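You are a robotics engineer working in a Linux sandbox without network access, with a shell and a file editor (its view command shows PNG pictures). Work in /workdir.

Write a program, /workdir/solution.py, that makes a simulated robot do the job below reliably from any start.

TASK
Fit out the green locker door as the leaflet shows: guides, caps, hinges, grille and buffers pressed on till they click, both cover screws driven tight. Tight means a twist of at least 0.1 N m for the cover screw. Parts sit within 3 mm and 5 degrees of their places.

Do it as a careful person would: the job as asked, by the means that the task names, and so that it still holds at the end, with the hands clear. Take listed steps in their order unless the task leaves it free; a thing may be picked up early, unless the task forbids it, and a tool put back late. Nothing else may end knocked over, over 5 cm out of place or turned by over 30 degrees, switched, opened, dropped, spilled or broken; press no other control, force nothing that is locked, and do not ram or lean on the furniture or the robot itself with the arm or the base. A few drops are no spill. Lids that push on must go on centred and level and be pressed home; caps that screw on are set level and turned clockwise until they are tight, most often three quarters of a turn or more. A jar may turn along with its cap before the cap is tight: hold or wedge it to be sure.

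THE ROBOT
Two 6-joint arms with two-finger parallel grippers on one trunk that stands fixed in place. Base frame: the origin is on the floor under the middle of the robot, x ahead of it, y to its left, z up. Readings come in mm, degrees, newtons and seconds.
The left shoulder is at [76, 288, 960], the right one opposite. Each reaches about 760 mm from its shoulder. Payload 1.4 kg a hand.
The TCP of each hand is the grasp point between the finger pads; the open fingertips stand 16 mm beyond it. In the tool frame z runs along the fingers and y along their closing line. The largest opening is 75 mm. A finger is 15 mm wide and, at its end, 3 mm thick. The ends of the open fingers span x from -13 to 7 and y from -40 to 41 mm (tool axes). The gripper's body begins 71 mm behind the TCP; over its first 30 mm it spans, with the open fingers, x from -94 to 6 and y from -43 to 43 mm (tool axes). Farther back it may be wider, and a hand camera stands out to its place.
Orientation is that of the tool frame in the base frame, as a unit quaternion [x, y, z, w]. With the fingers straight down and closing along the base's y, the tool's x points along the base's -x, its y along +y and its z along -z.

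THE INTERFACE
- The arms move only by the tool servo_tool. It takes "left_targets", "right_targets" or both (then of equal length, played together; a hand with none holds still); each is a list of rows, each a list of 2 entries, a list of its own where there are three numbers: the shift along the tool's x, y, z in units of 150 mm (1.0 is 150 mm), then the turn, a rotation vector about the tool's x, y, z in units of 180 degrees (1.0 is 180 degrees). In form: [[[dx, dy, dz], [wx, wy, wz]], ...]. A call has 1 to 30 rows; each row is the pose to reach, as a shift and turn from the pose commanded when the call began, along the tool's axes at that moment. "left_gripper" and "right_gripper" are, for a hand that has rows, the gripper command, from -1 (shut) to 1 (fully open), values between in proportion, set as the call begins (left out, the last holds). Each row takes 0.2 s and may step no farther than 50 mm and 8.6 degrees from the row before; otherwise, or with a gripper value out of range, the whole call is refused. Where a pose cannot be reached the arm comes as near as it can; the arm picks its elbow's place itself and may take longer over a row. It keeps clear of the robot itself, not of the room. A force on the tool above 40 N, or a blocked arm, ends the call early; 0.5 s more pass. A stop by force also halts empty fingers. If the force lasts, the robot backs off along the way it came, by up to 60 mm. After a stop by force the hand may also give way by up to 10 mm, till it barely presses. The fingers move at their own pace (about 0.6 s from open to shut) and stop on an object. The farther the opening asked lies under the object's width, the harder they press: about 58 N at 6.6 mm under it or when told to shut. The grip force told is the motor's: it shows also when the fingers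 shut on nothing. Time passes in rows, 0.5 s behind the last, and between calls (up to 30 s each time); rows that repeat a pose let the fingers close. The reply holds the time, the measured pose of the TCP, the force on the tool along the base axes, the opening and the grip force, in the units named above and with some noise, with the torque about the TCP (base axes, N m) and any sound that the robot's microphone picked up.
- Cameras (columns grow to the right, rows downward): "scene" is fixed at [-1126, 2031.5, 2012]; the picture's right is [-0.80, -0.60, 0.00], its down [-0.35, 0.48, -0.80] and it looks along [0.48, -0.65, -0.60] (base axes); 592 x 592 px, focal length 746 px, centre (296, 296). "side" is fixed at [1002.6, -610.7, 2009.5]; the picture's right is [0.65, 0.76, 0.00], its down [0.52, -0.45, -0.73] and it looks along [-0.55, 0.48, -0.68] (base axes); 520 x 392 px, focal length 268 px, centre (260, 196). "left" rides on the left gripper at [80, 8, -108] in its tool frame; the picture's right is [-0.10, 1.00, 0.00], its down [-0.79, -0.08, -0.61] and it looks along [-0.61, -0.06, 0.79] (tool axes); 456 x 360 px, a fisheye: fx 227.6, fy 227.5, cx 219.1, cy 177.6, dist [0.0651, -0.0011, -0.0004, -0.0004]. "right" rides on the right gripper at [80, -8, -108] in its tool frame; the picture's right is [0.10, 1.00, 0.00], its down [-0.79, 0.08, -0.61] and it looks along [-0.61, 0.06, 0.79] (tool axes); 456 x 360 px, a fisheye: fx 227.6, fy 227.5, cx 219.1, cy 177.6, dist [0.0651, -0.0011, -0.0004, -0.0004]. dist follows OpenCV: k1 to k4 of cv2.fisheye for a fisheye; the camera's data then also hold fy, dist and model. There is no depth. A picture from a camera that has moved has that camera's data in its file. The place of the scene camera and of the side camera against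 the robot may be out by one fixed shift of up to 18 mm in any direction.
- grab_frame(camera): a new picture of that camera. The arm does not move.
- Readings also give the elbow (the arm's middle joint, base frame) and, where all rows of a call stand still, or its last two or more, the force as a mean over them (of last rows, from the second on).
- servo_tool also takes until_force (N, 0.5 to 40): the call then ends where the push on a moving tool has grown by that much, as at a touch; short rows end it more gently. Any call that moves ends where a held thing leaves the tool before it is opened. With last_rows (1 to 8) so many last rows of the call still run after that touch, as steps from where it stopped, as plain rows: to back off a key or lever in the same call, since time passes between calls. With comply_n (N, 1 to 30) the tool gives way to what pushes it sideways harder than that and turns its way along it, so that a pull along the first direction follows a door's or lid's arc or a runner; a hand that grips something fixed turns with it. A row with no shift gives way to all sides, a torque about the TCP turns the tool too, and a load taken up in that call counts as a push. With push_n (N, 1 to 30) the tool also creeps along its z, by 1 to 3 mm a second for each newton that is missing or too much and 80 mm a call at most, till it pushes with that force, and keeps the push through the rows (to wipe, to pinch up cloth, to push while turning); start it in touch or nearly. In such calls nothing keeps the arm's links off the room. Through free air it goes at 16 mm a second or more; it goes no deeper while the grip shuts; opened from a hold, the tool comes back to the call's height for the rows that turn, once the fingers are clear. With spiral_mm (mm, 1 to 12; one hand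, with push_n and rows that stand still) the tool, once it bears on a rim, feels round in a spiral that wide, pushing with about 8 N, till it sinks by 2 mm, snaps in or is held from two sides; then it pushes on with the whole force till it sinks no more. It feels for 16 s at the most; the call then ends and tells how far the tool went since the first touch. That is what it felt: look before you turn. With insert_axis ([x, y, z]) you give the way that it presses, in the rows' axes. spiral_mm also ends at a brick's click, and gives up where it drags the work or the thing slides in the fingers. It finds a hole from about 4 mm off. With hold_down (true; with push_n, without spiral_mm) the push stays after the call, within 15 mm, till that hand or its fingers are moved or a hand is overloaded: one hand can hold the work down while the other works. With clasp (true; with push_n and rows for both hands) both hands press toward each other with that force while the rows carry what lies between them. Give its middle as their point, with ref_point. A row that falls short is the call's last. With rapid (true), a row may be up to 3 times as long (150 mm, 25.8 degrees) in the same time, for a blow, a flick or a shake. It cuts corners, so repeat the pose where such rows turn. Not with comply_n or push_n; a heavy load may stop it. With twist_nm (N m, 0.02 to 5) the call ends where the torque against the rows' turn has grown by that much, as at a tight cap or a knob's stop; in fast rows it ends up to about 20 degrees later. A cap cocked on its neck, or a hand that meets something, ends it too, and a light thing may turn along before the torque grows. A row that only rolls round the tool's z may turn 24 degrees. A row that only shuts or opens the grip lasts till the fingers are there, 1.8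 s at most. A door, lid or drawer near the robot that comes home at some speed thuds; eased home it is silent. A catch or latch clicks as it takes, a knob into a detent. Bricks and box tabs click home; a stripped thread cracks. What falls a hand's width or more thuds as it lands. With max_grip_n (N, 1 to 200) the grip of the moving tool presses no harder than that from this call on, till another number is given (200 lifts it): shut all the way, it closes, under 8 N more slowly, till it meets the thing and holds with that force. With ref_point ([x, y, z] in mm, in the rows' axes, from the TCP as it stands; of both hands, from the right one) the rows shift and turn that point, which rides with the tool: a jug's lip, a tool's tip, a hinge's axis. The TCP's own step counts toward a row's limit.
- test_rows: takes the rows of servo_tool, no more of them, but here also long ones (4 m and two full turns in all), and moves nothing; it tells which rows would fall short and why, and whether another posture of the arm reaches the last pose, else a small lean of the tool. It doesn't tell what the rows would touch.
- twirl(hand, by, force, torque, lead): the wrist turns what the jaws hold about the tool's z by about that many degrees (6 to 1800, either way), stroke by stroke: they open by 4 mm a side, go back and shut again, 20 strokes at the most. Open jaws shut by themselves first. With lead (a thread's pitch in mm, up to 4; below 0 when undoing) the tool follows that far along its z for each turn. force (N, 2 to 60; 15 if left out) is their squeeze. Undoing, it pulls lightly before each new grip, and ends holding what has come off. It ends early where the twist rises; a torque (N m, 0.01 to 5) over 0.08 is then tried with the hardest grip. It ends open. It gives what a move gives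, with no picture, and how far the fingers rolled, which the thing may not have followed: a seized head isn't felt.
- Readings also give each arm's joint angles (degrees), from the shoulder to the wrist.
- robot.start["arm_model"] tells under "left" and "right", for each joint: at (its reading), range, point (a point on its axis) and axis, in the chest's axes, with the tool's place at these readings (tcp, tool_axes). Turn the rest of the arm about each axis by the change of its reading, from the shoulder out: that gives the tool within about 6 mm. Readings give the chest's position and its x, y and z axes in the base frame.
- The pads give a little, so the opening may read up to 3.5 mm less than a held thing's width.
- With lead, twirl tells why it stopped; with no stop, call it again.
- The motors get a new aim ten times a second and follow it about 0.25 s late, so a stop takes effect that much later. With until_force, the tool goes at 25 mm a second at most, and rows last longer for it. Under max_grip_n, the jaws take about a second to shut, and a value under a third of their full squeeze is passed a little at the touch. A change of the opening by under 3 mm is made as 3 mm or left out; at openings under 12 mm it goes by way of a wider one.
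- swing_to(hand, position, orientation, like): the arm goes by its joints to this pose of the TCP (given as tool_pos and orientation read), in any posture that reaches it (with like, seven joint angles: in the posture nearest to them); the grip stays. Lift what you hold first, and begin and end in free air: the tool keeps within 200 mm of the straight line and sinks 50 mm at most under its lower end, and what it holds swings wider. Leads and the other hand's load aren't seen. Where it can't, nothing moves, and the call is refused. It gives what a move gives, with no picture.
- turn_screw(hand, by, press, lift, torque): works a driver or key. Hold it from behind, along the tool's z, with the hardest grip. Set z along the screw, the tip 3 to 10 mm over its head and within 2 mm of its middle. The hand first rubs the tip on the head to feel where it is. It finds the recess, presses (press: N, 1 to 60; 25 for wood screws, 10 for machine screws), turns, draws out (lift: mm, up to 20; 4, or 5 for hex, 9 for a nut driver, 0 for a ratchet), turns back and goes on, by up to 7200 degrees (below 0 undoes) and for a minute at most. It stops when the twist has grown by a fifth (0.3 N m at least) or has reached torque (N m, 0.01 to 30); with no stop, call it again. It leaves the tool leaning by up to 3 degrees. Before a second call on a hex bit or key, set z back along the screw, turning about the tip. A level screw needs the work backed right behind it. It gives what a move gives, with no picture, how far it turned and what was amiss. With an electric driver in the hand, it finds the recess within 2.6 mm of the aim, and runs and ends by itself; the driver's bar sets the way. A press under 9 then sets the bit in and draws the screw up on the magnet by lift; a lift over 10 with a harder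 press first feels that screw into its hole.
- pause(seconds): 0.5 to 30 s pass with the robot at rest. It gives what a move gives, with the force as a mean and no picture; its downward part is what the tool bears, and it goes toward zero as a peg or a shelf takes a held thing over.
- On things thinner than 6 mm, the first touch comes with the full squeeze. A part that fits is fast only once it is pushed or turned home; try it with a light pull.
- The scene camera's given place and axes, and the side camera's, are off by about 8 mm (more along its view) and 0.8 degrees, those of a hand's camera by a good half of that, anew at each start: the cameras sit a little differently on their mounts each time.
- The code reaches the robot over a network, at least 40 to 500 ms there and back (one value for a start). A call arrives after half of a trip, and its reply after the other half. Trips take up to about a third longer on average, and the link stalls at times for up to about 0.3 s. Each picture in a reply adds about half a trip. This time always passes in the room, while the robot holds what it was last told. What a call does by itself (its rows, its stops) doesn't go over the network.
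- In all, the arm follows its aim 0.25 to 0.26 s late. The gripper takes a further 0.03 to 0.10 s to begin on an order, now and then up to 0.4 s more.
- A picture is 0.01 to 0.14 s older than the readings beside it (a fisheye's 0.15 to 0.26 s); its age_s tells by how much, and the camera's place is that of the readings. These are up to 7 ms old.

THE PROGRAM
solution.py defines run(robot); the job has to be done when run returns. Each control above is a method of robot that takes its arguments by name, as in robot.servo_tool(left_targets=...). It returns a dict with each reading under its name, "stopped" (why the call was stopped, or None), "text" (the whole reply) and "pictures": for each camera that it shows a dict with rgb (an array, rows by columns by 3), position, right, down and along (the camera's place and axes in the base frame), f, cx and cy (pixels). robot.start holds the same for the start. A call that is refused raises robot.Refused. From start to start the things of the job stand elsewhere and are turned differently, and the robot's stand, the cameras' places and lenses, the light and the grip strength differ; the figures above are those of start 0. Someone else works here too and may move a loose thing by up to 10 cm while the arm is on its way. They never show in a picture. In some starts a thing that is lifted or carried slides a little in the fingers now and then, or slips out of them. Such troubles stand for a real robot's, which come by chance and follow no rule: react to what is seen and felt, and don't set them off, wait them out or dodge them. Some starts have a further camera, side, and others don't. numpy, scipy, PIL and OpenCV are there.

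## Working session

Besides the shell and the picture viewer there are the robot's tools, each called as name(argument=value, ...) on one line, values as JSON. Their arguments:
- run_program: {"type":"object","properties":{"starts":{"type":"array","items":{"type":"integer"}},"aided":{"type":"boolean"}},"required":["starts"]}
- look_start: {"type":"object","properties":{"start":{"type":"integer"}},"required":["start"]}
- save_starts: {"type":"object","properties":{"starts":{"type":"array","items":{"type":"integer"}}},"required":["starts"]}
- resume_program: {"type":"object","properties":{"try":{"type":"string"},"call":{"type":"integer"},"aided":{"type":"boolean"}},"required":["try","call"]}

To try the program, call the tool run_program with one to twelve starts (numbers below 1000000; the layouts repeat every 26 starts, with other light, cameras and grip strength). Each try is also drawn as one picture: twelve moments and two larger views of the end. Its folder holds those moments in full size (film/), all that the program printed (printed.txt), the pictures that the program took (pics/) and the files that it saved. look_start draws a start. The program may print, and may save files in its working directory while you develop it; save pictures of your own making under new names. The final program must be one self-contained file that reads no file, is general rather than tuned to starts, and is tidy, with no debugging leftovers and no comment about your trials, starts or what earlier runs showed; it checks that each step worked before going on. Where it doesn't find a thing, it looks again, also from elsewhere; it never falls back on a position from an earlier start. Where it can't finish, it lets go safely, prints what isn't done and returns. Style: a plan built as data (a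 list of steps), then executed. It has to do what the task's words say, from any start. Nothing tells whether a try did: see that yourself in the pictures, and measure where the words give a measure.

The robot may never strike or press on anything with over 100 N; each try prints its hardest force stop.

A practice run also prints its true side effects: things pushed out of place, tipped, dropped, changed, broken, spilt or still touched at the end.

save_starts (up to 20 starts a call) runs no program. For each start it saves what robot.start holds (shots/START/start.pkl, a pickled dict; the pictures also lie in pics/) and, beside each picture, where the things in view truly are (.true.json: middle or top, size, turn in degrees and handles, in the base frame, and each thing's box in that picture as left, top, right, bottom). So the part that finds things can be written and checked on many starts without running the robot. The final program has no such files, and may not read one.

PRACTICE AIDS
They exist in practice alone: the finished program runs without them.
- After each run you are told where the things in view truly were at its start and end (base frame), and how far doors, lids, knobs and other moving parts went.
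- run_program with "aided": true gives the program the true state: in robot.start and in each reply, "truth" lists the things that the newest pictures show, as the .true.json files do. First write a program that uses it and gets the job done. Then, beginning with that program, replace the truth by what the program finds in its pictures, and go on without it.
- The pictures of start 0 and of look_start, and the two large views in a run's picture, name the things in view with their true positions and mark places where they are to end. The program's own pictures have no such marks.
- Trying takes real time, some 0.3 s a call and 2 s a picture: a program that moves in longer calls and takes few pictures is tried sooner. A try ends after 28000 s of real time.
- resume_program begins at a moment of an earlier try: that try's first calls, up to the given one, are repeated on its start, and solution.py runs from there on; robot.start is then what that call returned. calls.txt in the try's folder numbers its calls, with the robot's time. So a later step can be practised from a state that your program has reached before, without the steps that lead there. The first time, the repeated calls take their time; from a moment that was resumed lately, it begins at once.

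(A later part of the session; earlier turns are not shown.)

```bash
cd /workdir; cat src/76_fitting.py
```

```text
# ---------------------------------------------------------------- fitting parts

MOVES = 30
# Where fingertips may press on a part, and how far apart.
PRESS_POINTS = {"grille": ((0, 0, 16.2), 26), "hinge": ((-2, 0, 2.5), 0), "stiffener": ((0, 0, 15.7), 14)}
FINGERTIP = np.array([(x, y, 16.7) for x in (-5.5, 6.3) for y in (-2.6, 2.6)])
SQUARE, SCREW_HEAD, THREAD = 8, 10.5, 6
COVER_TOP = FLOOR + 33.6
TWIST = 0.17
# The tries at a seat: how the aim is shifted along the camera's line of sight, and whether the hand then feels around.
PECKS = [(0, False), (0, False), (1, True), (-1, False), (0, True)]


def height(arm, seat):
    """How far the load's centre is above where it would be in the seat."""
    log("  height", offset(arm.pose @ arm.load.pose, seat))  #DBG
    return carry(arm.pose @ arm.load.pose - seat, arm.load.part.kind.centre)[2]


def riding(seat, host):
    """A seat on a part that can turn in its own, moved along with that part."""
    return shifted(seat, (carry(host.pose @ inverse(host.seat), seat[:3, 3]) - seat[:3, 3]) * (1, 1, 0))


class Fitter(Handler):
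    """Carries out the steps of the job."""

    def named(self, name):
        return next(part for part in self.parts if part.kind.name == name)

    def routes(self, step, part, shunned=(), highest=FLOOR):
        return Routes(part.kind, step.goals(), self.arms, Room(self.bodies(part), shunned), highest, step.pressed_in_hand)

    def gather(self, _):
        """Bring far parts nearer, while the empty door lets the hands reach out low over it."""
        for part in [part for part in self.parts if part.kind.pinches and remoteness(self.arms, part.centre) > 10]:
            step = next(step for step in PLAN if step.name == part.kind.name)
            with contextlib.suppress(Trouble):
                self.work(step, part, self.routes(step, part, highest=0), aside=True)

    def fit(self, step):
        """Bring the loose part for which that is easiest to the step's place, and see that it sits there."""
        loose = [part for part in self.parts if part.kind.name == step.name and not part.fitted] or [self.search(step.name)]
        offers = [(part, self.routes(step, part)) for part in loose]
        self.work(step, *min(offers, key=lambda offer: offer[1].best_pick(offer[0].pose)[0]))

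    def work(self, step, part, routes=None, aside=False):
        """Take the next move that the part's state calls for, till it is fitted, or only set aside on the board."""
        routes, shunned, presses = routes or self.routes(step, part), [], 0
        for _ in range(MOVES):
            holder, self.attempt = next((arm for arm in self.arms if arm.load), None), None
            try:
                if holder and aside:
                    return self.lay_down(holder, routes.room, routes.any_place(holder))
                if holder:
                    self.deliver(holder, step, routes)
                elif not part.sure:
                    part = self.search(step.name, part)
                elif step.name in PRESS_POINTS and within(part.kind.apart(part.pose, step.seat), *(14, 20) if presses < 4 else (2.3, 3.5)):
                    presses += 1
                    self.press(part, step, shunned, presses > 2)
                else:
                    presses = 0
                    self.fetch(part, routes)
            except Mishap as mishap:
                log("  MISHAP", mishap)  #DBG
                self.back_off()
                if self.attempt is not None:
                    shunned.append(self.attempt)
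                    routes = self.routes(step, part, shunned, routes.highest)
            if part.fitted:
                return None
        raise Trouble(f"the {step.name} does not go home")

    def fetch(self, part, routes):
        """Take a part in the hold that its best route starts with, or else in any way that gets it out, or else shove it."""
        cost, hold, tool = routes.best_pick(part.pose)
        log(" fetch %.1f" % cost, part.centre, describe(routes, hold, tool))  #DBG
        if np.isfinite(cost) and routes.room.wariness(tool) < 1.5:
            arm, grip = divmod(hold, len(routes.grips.poses))
            part.pose = tool @ inverse(routes.grips.poses[grip])
            return self.take(self.arms[arm], part, tool, routes.grips.widths[grip], hold)
        grips = rough_grips(part, self.arms, routes.room)
        log(" rough", [round(each[0], 1) for each in grips[:3]])  #DBG
        pushes = [] if grips and grips[0][0] < 2.2 else shoves(part, self.arms, routes.room)
        if pushes:
            log(" shove %.1f" % pushes[0][0], pushes[0][1].hand, pushes[0][2][:3, 2], *pushes[0][3:])  #DBG
            return self.shove(pushes[0][1], part, *pushes[0][2:])
        if not grips:
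            raise Trouble(f"no hand can take the {part.kind.name}")
        _, arm, tool, gap = grips[0]
        return self.take(arm, part, tool, gap - 6)

    def deliver(self, arm, step, routes):
        """Bring the load to its place, or lay it down where it can be taken in a better way."""
        pose, goal = (None, None) if arm.load.hold is None else routes.best_place(arm.load.hold)
        log(" deliver", goal, None if pose is None else pose[:3, 3])  #DBG
        if goal is None:
            self.lay_down(arm, routes.room, routes.any_place(arm) if pose is None else pose)
        else:
            self.insert(arm, step, routes.room, pose, goal > 0)

    def insert(self, arm, step, room, seat, leans):
        """Lower the load into its seat, aiming anew while it stands on the rim, and let go. A leaning one is not pressed."""
        part, load, aim = arm.load.part, arm.load, seat
        rim = part.kind.filling[:, 2].min() - room.tight.clearance(carry(seat, part.kind.filling))
        for tries, (peck, feeling) in enumerate(PECKS):
            view = self.hover(arm, room, aim, rim + (7 if tries else 10))
            if step.on:
                aim = riding(seat, self.track(self.named(step.on), [view]))
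            ray, self.attempt = unit(view.camera[:3, 3] - aim[:3, 3]), aim @ inverse(load.pose)
            shift = (rim - 0.7) * Z + peck * unit(ray * (1, 1, 0)) * 0.6 / max(ray[2], 0.35)
            arm.ease_to(shifted(self.attempt, shift), np.clip(part.kind.model.radius, 25, 120))
            if leans and step.framed:
                arm.ease_to(shifted(self.attempt, shift * (1, 1, 0)))
                arm.creep(arm.pose, 2 * unit(seat[:3, 2] * (1, 1, 0)))
            else:
                arm.push(min(step.push, 5), 10)
                self.press_home(arm, step, aim, rim, feeling and strut(arm.pose) < 35, leans)
                arm.push(1, 4)
            above = height(arm, aim)
            if arm.clicked or (abs(above) < 2.5 and self.in_line(arm, aim) if step.clicks else above < max(3, rim - 4)):
                self.release(arm)
                return self.inspect(arm, part, step)
            self.feel_rim(arm, rim - above, rim / 2 if step.clicks else 2.5)
        load.hold, part.seen_close = None, False
        raise Mishap(f"the {step.name} did not find its seat")

    def press_home(self, arm, step, seat, rim, feeling, leans):
        """Push on a load that is not yet home, and feel around for the seat if that is wanted."""
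        def short():
            return not arm.clicked and (step.clicks or height(arm, seat) > 1.5)

        def entered():
            return height(arm, seat) < rim - 3 or (step.clicks and rim < 6)

        if short() and feeling and not entered():
            arm.push(8, 10, spiral_mm=8)
        if short() and entered() and not leans:
            centre = carry(arm.load.pose, arm.load.part.kind.centre)
            if step.clicks:
                arm.bear(step.push, centre)
            else:
                arm.push(9)
            if short() and feeling:
                arm.push(8, 10, spiral_mm=4)
            if short() and step.clicks and height(arm, seat) < 2.5:
                arm.bear(step.push + 5, centre)

    def in_line(self, arm, seat):
        """Look whether a load that seems to be down is so, or has only turned in the fingers."""
        self.find_load(self.look(arm))
        return within(arm.load.part.kind.apart(arm.pose @ arm.load.pose, seat), 4, 7)

    def feel_rim(self, arm, rise, limit):
        """A load that stands on the rim tells how low it hangs, which a picture along the camera's ray does not."""
        view = self.look(arm)
        pose = arm.pose @ arm.load.pose
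        if abs(rise) < limit:
            ray = unit(view.camera[:3, 3] - carry(pose, arm.load.part.kind.centre))
            arm.load.pose = inverse(arm.pose) @ shifted(pose, 0.8 * rise * ray)

    def track(self, host, views):
        """Find how far a part has turned in its seat, and take along those that are hooked on it."""
        loads = [(arm.load.part.kind.model, arm.pose @ arm.load.pose) for arm in self.arms if arm.load]
        for scales in ((), (4, 2), (2, 1), (1, 1)):
            others = FURNITURE + self.bodies(host) + loads
            host.pose = fit_body(host.kind.model, host.pose, views, lambda _: others, np.array([0.2, 0.2, 0.02, 0.02, 0.02, 5]), scales)
            for part in self.parts:
                if part.host is host:
                    part.pose = riding(part.seat, host)
        log("  host", offset(host.pose, host.seat))  #DBG
        [show(self, view, host, "host") for view in views]  #DBG
        return host

    def inspect(self, arm, part, step):
        """Look at a part that has been let go at its place, and note whether it sits there."""
        kind, views = part.kind, [self.look(arm)]
        seat = min((step.seat @ turn for turn in kind.symmetry), key=lambda pose: np.linalg.norm(offset(pose, part.pose)[3:]))
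        part.seat, part.host, released = seat, step.on and self.named(step.on), part.pose
        if part.host:
            seat = riding(seat, self.track(part.host, views))
        for _ in range(3):
            evidence = [self.evidence(view, part) for view in views]
            home = refined(kind, seat, evidence, (2, 1, 1), False, 0.12)
            starts = [shifted(seat, 4 * Z), released] + [shifted(seat, (x, 0, 3)) for x in (-6, 6) if step.framed and not arm.clicked]
            free = ranked(refined(kind, pose, evidence, (4, 2, 2, 1, 1), False, 0.6) for pose in starts)[0]
            miss = kind.apart(home.pose, seat)
            sits = home.sharpness > 0.3 and within(miss, 2, 3.5) and (free.score < 1.15 * home.score + 3 or within(kind.apart(free.pose, seat), 2, 3.5))
            sits = sits or (arm.clicked and (home.sharpness > 0.5 or len(views) > 2 and free.sharpness < home.sharpness + 0.5))
            log("  inspect", sits, arm.clicked, home.info, miss, free.info, kind.apart(free.pose, seat))  #DBG
            show(self, views[-1], home if sits else free, "ok" if sits else "bad")  #DBG
            if sits or len(views) > 2:
                break
            views += self.look_at(carry(seat, kind.centre), views)
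        part.pose, part.host = (nudged(seat, miss * LEVEL), part.host) if sits else (free.pose, None)
        part.sure, part.fitted, part.level = sits or free.sharpness > 0.5, sits and (arm.clicked or not step.clicks), False

    def square(self, step):
        """Take the follower by its square and turn it back, if hooking the rods on has turned it."""
        part = self.named(step.name)
        for _ in range(5):
            views = self.look_at(part.centre, [])
            views += self.look_at(part.centre, views)
            turn = offset(part.seat, self.track(part, views).pose) * (0, 0, 0, 0, 0, 1)
            if abs(turn[5]) < 2:
                return
            room = Room(self.bodies(part))
            holds, widths = holds_at(part.kind, [part.pose], self.arms, room, 10), grips_of(part.kind).widths
            holds = holds.only(widths[holds.holds % len(widths)] == SQUARE)
            if not len(holds.costs):
                break
            arm, tool = self.arms[holds.holds[holds.costs.argmin()] // len(widths)], squared(holds.tools[holds.costs.argmin()])
            self.travel(arm, shifted(tool, HOVER * Z), SQUARE + 8)
            self.look(arm)
            arm.glide(shifted(tool, 7 * Z), 40)
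            arm.ease_to(tool)
            with self.pinching(arm, SQUARE, SQUARE + 8):
                arm.glide(nudged(arm.pose, turn, part.centre), 20, still=2)
            part.pose = nudged(part.pose, turn)
            arm.glide(shifted(arm.pose, HOVER * Z), 40)
        raise Trouble("the follower stays turned")

    def fingertips_on(self, part, room):
        """The arm, the pose and the opening with which its fingertips best press on a part."""
        (point, spread), offers = PRESS_POINTS[part.kind.name], []
        for opening in {spread, 0}:
            leans = np.array(list(itertools.product(range(-90, 91, 10), range(0, 54, 3), (0,) if opening else range(-36, 37, 9))))
            tools = np.array([frame(turn=rot(heading * Z) @ rot(roll * X) @ leaning(0, pitch)) for heading, pitch, roll in leans])
            tips = carry(tools, FINGERTIP)
            lowest = np.exp(-5 * (tips - tips.min(1, keepdims=True))[..., 2:])
            spot = carry(part.pose, point)
            tools[:, :3, 3] = spot - (tips * lowest).sum(1) / lowest.sum(1)
            sagged = np.array([nudged(tool, np.r_[-3 * Z, 10 * np.cross(-Z, tool[:3, :3] @ STRUT)], spot) for tool in tools])
            spare = np.minimum(room.for_rest(tools, opening), room.for_rest(sagged, opening))
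            costs = 2 * np.array([reach_cost(arm, tools) for arm in self.arms]) + np.abs(leans) @ (1 / 300, 1 / 300, 1 / 150)
            costs += 0.6 * (strut(tools) / 45) ** 2 + ramp(spare, 8, -2) + 0.3 * (opening < spread) + room.wariness(tools)
            costs += 0.4 * sum(tips < -3 for tips in room.for_tips(tools, opening, reliefs=[room.tight, room.exact.grown(3), room.loose]))
            costs[:, (room.for_tips(tools, opening, reliefs=[room.close])[0] < -3) | (spare < -2)] = np.inf
            hand, best = np.unravel_index(costs.argmin(), costs.shape)
            log("  fingertips %.1f" % costs.min(), "%.0f" % self.arms[hand].reach(tools[best])[1], hand, opening, leans[best], "strut %.0f spare %.0f" % (strut(tools[best]), spare[best]))  #DBG
            offers.append((costs.min(), self.arms[hand], tools[best], opening))
        if np.isinf(min(offers, key=first)[0]):
            raise Mishap(f"no fingertip reaches the {part.kind.name}")
        return min(offers, key=first)[1:]

    def press(self, part, step, shunned, feeling):
        """Slide a part that lies on its seat into line with the fingertips, and press it home if it was nearly in line."""
        arm, tool, opening = self.fingertips_on(part, Room(self.bodies(), shunned))
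        grip = inverse(part.pose) @ tool
        self.travel(arm, shifted(tool, HOVER * Z), opening)
        part.pose = refined(part.kind, part.pose, [self.evidence(self.look(arm), part)], (2, 1, 1), False, 0.15).pose
        arm.glide(shifted(part.pose @ grip, 9 * Z), 40)
        arm.ease_to(shifted(part.pose @ grip, Z))
        arm.clicked, miss = False, part.kind.apart(step.seat, part.pose) * LEVEL
        log("  press", part.kind.apart(step.seat, part.pose))  #DBG
        if not within(part.kind.apart(step.seat, part.pose), 2.3, 3.5):
            if step.framed and angle_between(part.pose[:3, 2], Z) > 3.5 and not feeling:
                miss[:2] += 2.5 * unit(part.pose[:2, 2])
            goal = nudged(arm.pose, 1.1 * miss, part.centre)
            arm.push(2, 6)
            arm.wipe(goal)
            part.pose = nudged(part.pose, miss / 2, part.centre)
            if feeling and not arm.clicked and strut(arm.pose) < 35:
                arm.push(8, 10, spiral_mm=3)
        if within(miss, 2.5, 4) and not arm.clicked:
            shunned.append(tool)
            arm.bear(step.push + 2 + 5 * feeling, carry(inverse(grip), PRESS_POINTS[step.name][0]))
        part.fitted = arm.clicked
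        arm.rise(HOVER * Z)
        self.inspect(arm, part, step)

    def stroke(self, place):
        """The arm and its poses for the longest clockwise stroke with the fingertips on a screw's head."""
        headings, offers = np.arange(150, -151, -7.5), []
        for arm, lean in itertools.product(self.arms, range(0, 36, 5)):
            pad = leaning(0, lean) @ np.array([(0.4 + min(lean, 15) / 5, 0, 15), (6.3, 0, 16.7)]).T
            tool = frame((-pad[0, 0], 0, COVER_TOP + 1.4 - pad[2, 1]), leaning(0, lean))
            tools = np.array([frame(np.multiply(place, (1, 1, 0)), heading * Z) @ tool for heading in headings])
            runs = [list(run) for fine, run in itertools.groupby(range(len(tools)), (arm.reach(tools)[1] > 4).__getitem__) if fine]
            for run in runs:
                spare = max(0, len(run) - 25) // 2
                offers.append((min(len(run), 25) - lean * 0.4, arm, tools[run[spare:len(run) - spare]]))
        if not offers:
            raise Trouble("no hand reaches a cover screw")
        return max(offers, key=first)[1:]

    def drive(self, step):
        """Turn a screw in between the fingertips, stroke by stroke, till two strokes in a row meet the twist."""
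        screw = min((part for part in self.parts if part.seat is not None), key=lambda part: np.linalg.norm(part.seat[:3, 3] - step.seat[:3, 3]))
        arm, tools = self.stroke(step.place)
        self.travel(arm, shifted(tools[0], 16 * Z), 22)
        if self.head_height(arm, screw) is None and not screw.sure:
            self.work(step, self.search(step.name, screw))
            raise Mishap("a cover screw was out of its hole")
        turned, stops = 0, 0
        while stops < 2:
            if turned > 400 * THREAD + 1000:
                raise Mishap("a cover screw does not get tight")
            arm.ease_to(tools[0])
            screw.sure = False
            with self.pinching(arm, SCREW_HEAD, 22):
                screw.sure = True
                free = arm.follow([arm.joints_for(tool) for tool in tools[1:]], twist_nm=TWIST)
                done = int(np.argmin([np.linalg.norm(offset(tool, arm.pose)[3:]) for tool in tools]))
            turned, stops = turned + max(7.5 * done, 30), 0 if free else 1 + stops * (done < 5)
            log("  stroke", turned, stops, offset(arm.pose, tools[done]))  #DBG
            if stops < 2:
                arm.follow([arm.joints_for(shifted(tool, 2.5 * Z)) for tool in tools[done::-1]], still=3)
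                if turned % 900 < 7.5 * len(tools):
                    self.look(arm)
        self.withdraw(arm, 22)
        if self.head_height(arm, screw) != 0 and turned < 330 * THREAD:
            raise Mishap("a cover screw is stuck before it is home")

    def head_height(self, arm, screw):
        """Look how much of a screw's thread is still out. None if the screw is not seen in its hole."""
        evidence = [self.evidence(self.look(arm), screw)]
        heads = {height: judged(screw.kind, shifted(screw.seat, (height - THREAD) * Z), evidence) for height in range(0, THREAD + 1, 2)}
        height = max(heads, key=lambda height: heads[height].score)
        log("  heads", *[head.info for head in heads.values()])  #DBG
        show(self, evidence[0].view, heads[height], "screw")  #DBG
        screw.pose = heads[height].pose
        return height if heads[height].score > 2 else None

    def finish(self):
        """Lay down what is still held, and take the hands away."""
        for arm in self.arms:
            with contextlib.suppress(Trouble):
                if arm.load:
                    part, arm.load.hold = arm.load.part, None
                    routes = Routes(part.kind, [(part.pose, 0)], self.arms, Room(self.bodies()))
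                    self.lay_down(arm, routes.room, routes.any_place(arm))
        for arm in self.arms:
            with contextlib.suppress(Trouble):
                self.park(arm)
```

```bash
cd /workdir; cat src/74_handling.py src/80_plan.py
```

```text
# ---------------------------------------------------------------- handling parts

HOVER = 28.0
STUCK = 10.5
SLIDE = np.diag([5, 0.8, 5, 3, 15, 3.0]) ** 2


def upward(tool):
    """The way up that keeps the pads in their planes."""
    return unit(Z - tool[:3, 1] * tool[2, 1])


def squeezed(kind, pose, width):
    """The pose of a part in the tool's frame once the pads, this far apart, have squared it."""
    lines = [(angle_between(line, Y), line, carry(pose @ turn, centre))
             for centre, axis, across, *_ in kind.pinches if abs(across - width) < 2
             for turn in kind.symmetry for line in np.outer(BOTH, (pose @ turn)[:3, :3] @ axis)]
    angle, line, centre = min(lines, key=first, default=(90, None, None))
    return nudged(pose, np.r_[0, -centre[1], 0, rotvec(turn_onto(line, Y))], centre) if angle < 50 else pose


class Handler(Bench):
    """Takes parts up, carries them and lays them down."""

    attempt = None

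    def vantage(self, arm, room, part, tool):
        """A pose over the tool's from which the camera has a clear view of a part, and not too flat a one."""
        heights = HOVER + np.array([0, 15, 35, 60])
        poses = np.array([shifted(tool, height * upward(tool)) for height in heights])
        points = carry(part.pose, part.kind.skin[::4])[:, None]
        rays = (poses @ arm.mount)[:, None, None, :3, 3] - points
        clear = (room.exact.clearance(points + rays * np.linspace(0.02, 1, 50)[:, None]) > -1).mean(1)
        steep = np.minimum(unit(rays)[..., 2].mean((1, 2)) / 0.4, 1)
        return poses[np.argmax(clear * steep - heights / 300 - (arm.reach(poses)[1] < 0.5))]

    def recheck(self, arm, part):
        """Look at a part from where the hand is, and make sure that it lies as it was thought to."""
        evidence = [self.evidence(self.look(arm), part)]
        seen = refined(part.kind, part.pose, evidence, (2, 2, 1, 1), part.level, 0.3)
        twins = [] if part.seen_close else [refined(part.kind, pose, evidence, (2, 1, 1), False, 0.3) for pose in part.kind.twins(seen.pose)]
        part.sure = (seen.sharpness > 0.5 and within(part.kind.apart(seen.pose, part.pose), 4, 8)
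                     and all(twin.score < 1.05 * seen.score for twin in twins))
        log("  recheck", part.sure, seen.info, part.kind.apart(seen.pose, part.pose), *[twin.info for twin in twins])  #DBG
        show(self, evidence[0].view, seen, "re")  #DBG
        if not part.sure:
            raise Mishap(f"the {part.kind.name} does not lie as it did")
        part.pose = seen.pose

    def take(self, arm, part, tool, width, hold=None):
        """Come down on a part, shut the fingers on it and lift it. Without a planned hold, any width will do."""
        room, grip, up = Room(self.bodies(part)), inverse(part.pose) @ tool, upward(tool)
        opening, self.attempt = width + 6 if hold is None else room.opening(tool, width), tool
        self.travel(arm, self.vantage(arm, room, part, tool), opening)
        self.recheck(arm, part)
        tool = part.pose @ grip
        arm.glide(shifted(tool, 7 * up), 40)
        if arm.ease_to(tool, up=up) > 3:
            raise Mishap(f"the hand touched something above the {part.kind.name}")
        if arm.force[2] > TOUCH or room.for_tips(tool, width, reliefs=[room.exact])[0] < 1.5:
            arm.push(1.5, 4)
        part.sure = False
        arm.wait(4, opening=0)
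        if arm.gap < 2.5:
            self.withdraw(arm, opening)
            raise Mishap(f"the fingers missed the {part.kind.name}")
        miss, axes = inverse(tool) @ arm.pose, arm.pose[:3, :3]
        doubt = np.diag([0, 0, 0, 1.5, 3, 1.5]) ** 2
        doubt[:3, :3] = axes.T @ np.diag([1.3, 1.3, 0.6]) ** 2 @ axes * np.outer((1, 0.4, 1), (1, 0.4, 1))
        arm.load = Load(part, inverse(grip @ frame(miss[:3, 3] * (1, 0, 1), rotvec(miss) * Y)), doubt, arm.gap + part.kind.give, hold)
        if hold is None or abs(arm.load.width - width) > 2:
            arm.load.pose, arm.load.doubt, arm.load.hold = squeezed(part.kind, arm.load.pose, arm.load.width), 6 * doubt, None
        part.sure, part.fitted, part.host, self.attempt, arm.clicked = True, False, None, None, False
        arm.glide(shifted(arm.pose, HOVER * Z), 40, still=0)
        if arm.force[2] < -STUCK:
            self.attempt, part.sure = tool, False
            self.withdraw(arm, opening)
            raise Mishap(f"the {part.kind.name} does not come free")

    def shove(self, arm, part, tool, stroke, wipes):
        """Come down beside a part and push it along, or wipe over it where there is no room beside it."""
        self.attempt, before = tool, part.centre
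        self.travel(arm, self.vantage(arm, Room(self.bodies(part)), part, tool), 0)
        self.recheck(arm, part)
        tool, part.sure = shifted(tool, (part.centre - before) * (1, 1, 0)), False
        arm.glide(shifted(tool, 7 * Z), 40)
        arm.ease_to(tool)
        if wipes:
            arm.push(2, 5)
        arm.glide(shifted(arm.pose, stroke), 4 if wipes else 20, **arm.downward(2) if wipes else {})
        part.pose = shifted(part.pose, stroke - 5 * unit(stroke))
        arm.rise(HOVER * Z - 4 * unit(stroke))

    def withdraw(self, arm, opening):
        arm.wait(3, opening=opening)
        arm.load = None
        arm.rise(HOVER * upward(arm.pose))

    def release(self, arm):
        arm.load.part.pose, arm.load.part.fitted = arm.pose @ arm.load.pose, arm.clicked
        self.withdraw(arm, Room(self.bodies()).opening(arm.pose, arm.load.width))

    def find_load(self, view):
        """Find how the part sits in the fingers; it may have slid. False if the picture does not show that."""
        load, evidence = view.arm.load, self.evidence(view)
        kind, guess = load.part.kind, view.pose @ load.pose
        spread = lever(carry(guess, kind.model.middle) - carry(view.pose, 7 * Z), view.pose[:3, :3])
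        steady, slid = (judged(kind, fit_body(kind.model, guess, [view], lambda _: evidence.bodies, spread @ doubt @ spread.T, scales), [evidence])
                        for doubt, scales in ((load.doubt, (2, 2, 1, 1)), (SLIDE, (8, 4, 4, 2, 2, 1, 1))))
        best = slid if slid.score > 1.15 * steady.score + 3 or (slid.score > steady.score and slid.sharpness > steady.sharpness + 0.4) else steady
        log("  inhand", best is slid, steady.info, offset(steady.pose, guess), slid.info, offset(slid.pose, guess))  #DBG
        show(self, view, best, "in")  #DBG
        if best.sharpness > 0.3:
            load.pose = inverse(view.pose) @ best.pose
        return best.sharpness > 0.3

    def can_reach(self, arm, room, pose):
        """Whether the hand can bring its load to this pose, as it holds it now."""
        tool, width = pose @ inverse(arm.load.pose), arm.load.width
        return arm.reach(tool)[1] > -0.5 and room.for_tips(tool, width, reliefs=[room.close])[0] > -2 and room.for_rest(tool, width) > -1

    def hover(self, arm, room, pose, height):
        """Hold the load this high over a pose and look at both. The route is dropped if the load sits badly for it."""
        self.travel(arm, shifted(pose, height * Z) @ inverse(arm.load.pose))
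        self.check_grip(arm)
        view = self.look(arm)
        if not (self.find_load(view) and self.can_reach(arm, room, pose)) and arm.load.hold is not None:
            arm.load.hold, self.attempt = None, pose @ inverse(arm.load.pose)
            raise Mishap(f"the {arm.load.part.kind.name} sits badly in the fingers")
        return view

    def check_grip(self, arm):
        if arm.gap < 1.5:
            part, part.pose, part.sure = arm.load.part, arm.pose @ arm.load.pose, False
            arm.load = None
            raise Mishap(f"the {part.kind.name} slipped out")

    def lay_down(self, arm, room, pose):
        """Leave the load on the ground at about this pose."""
        part = arm.load.part
        self.hover(arm, room, pose, 12 - min(0, room.exact.clearance(carry(pose, part.kind.skin))))
        tool = pose @ inverse(arm.load.pose)
        sink = min(room.exact.clearance(carry(pose, part.kind.skin)), room.for_tips(tool, arm.load.width, reliefs=[room.exact])[0])
        arm.glide(shifted(tool, (5 - sink) * Z), 30)
        arm.ease_to(shifted(tool, (-0.7 - sink) * Z))
        self.release(arm)
        part.pose, part.level = GROUND.rested(part.kind, part.pose), True

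    def back_off(self):
        """After a mishap, note what has been lost and rise from whatever was touched."""
        for arm in self.arms:
            with contextlib.suppress(Mishap):
                if not arm.parked:
                    if arm.load:
                        arm.wait(3)
                        self.check_grip(arm)
                    if arm.load and arm.clicked:
                        self.release(arm)
                    arm.rise(offset(self.overhead(arm, Room(self.bodies()), arm.pose, arm.gap), arm.pose)[:3])

    def persist(self, action, *arguments):
        """Do something, and begin it again after a mishap."""
        for _ in range(3):
            try:
                return action(*arguments)
            except Mishap as mishap:
                log("  MISHAP", mishap)  #DBG
                self.back_off()
        return action(*arguments)

    @contextlib.contextmanager
    def pinching(self, arm, width, opening):
        """Shut the fingers on a fixed thing of about this width, and open them again whatever happens."""
        try:
            arm.wait(3, opening=0)
            if abs(arm.gap + 0.8 - width) > 3:
                raise Mishap("the fingers did not meet what they were shut on")
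            yield
        finally:
            arm.wait(3, opening=opening)


# ---------------------------------------------------------------- the job

@dataclass(frozen=True)
class Step:
    """A part goes to a place on the door, perhaps into a frame or onto another part.

    It is pushed with some force, and may be set down with a lean where the arms are short."""
    name: str
    place: tuple = ()
    heading: float = 0
    push: float = 6
    clicks: bool = False
    lean: float = 0
    framed: bool = False
    on: str | None = None
    action: str = "fit"

    @property
    def seat(self):
        return frame(np.add(self.place, FLOOR * Z), self.heading * Z)

    @property
    def pressed_in_hand(self):
        return self.clicks and self.name not in PRESS_POINTS

    def goals(self):
        """The poses in which the part may be let go, each with a cost."""
        corners, goals = KINDS[self.name].model.corners, [(self.seat, 0)]
        for lean in np.arange(4, self.lean + 1, 4):
            pose = self.seat @ frame(turn=-lean * Y)
            goals.append((shifted(pose, (FLOOR - carry(pose, corners)[:, 2].min()) * Z), 0.2 + lean * 0.04))
        return goals


PLAN = [
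    Step("far parts", action="gather"),
    Step("lock case", (LOCK, 0, 0)),
    Step("follower", (LOCK, 0, 0)),
    Step("barrel", (LOCK, 22, 0)),
    Step("dead bolt", (LOCK, -26, 4.2)),
    Step("rod guide", (LOCK - 15, 135, 0), push=20, clicks=True),
    Step("rod guide", (LOCK + 15, -135, 0), push=20, clicks=True),
    Step("latch rod", (LOCK - 15, 0, 14), on="follower"),
    Step("latch rod", (LOCK + 15, 0, 14), heading=180, on="follower"),
    Step("follower", action="square"),
    Step("lock cover", (LOCK, 0, 0.6)),
    Step("cover screw", (LOCK, 68, 25.6), push=3),
    Step("cover screw", (LOCK, -68, 25.6), push=3),
    Step("cover screw", (LOCK, 68, 25.6), action="drive"),
    Step("cover screw", (LOCK, -68, 25.6), action="drive"),
    Step("grille", (76, 0, 0), push=22, clicks=True, lean=40, framed=True),
    Step("hinge", (75.7, 108, 0), push=20, clicks=True),
    Step("hinge", (75.7, -108, 0), push=20, clicks=True),
    Step("stiffener", (22, 0, 0), lean=16),
    Step("push cap", (22, 141.8, 2), push=18, clicks=True),
    Step("push cap", (22, -141.8, 2), push=18, clicks=True),
    Step("buffer", (-92, 103, 0), push=18, clicks=True),
    Step("buffer", (-92, -103, 0), push=18, clicks=True),
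]


def run(robot):
    fitter, left = Fitter(robot), list(PLAN)
    try:
        fitter.persist(fitter.survey)
        while left:
            fitter.persist(getattr(fitter, left[0].action), left[0])
            left.pop(0)
    except Trouble as trouble:
        print(f"Stopped: {trouble}. Not done:", ", ".join(f"{step.action} {step.name}" for step in left))
    fitter.finish()
```

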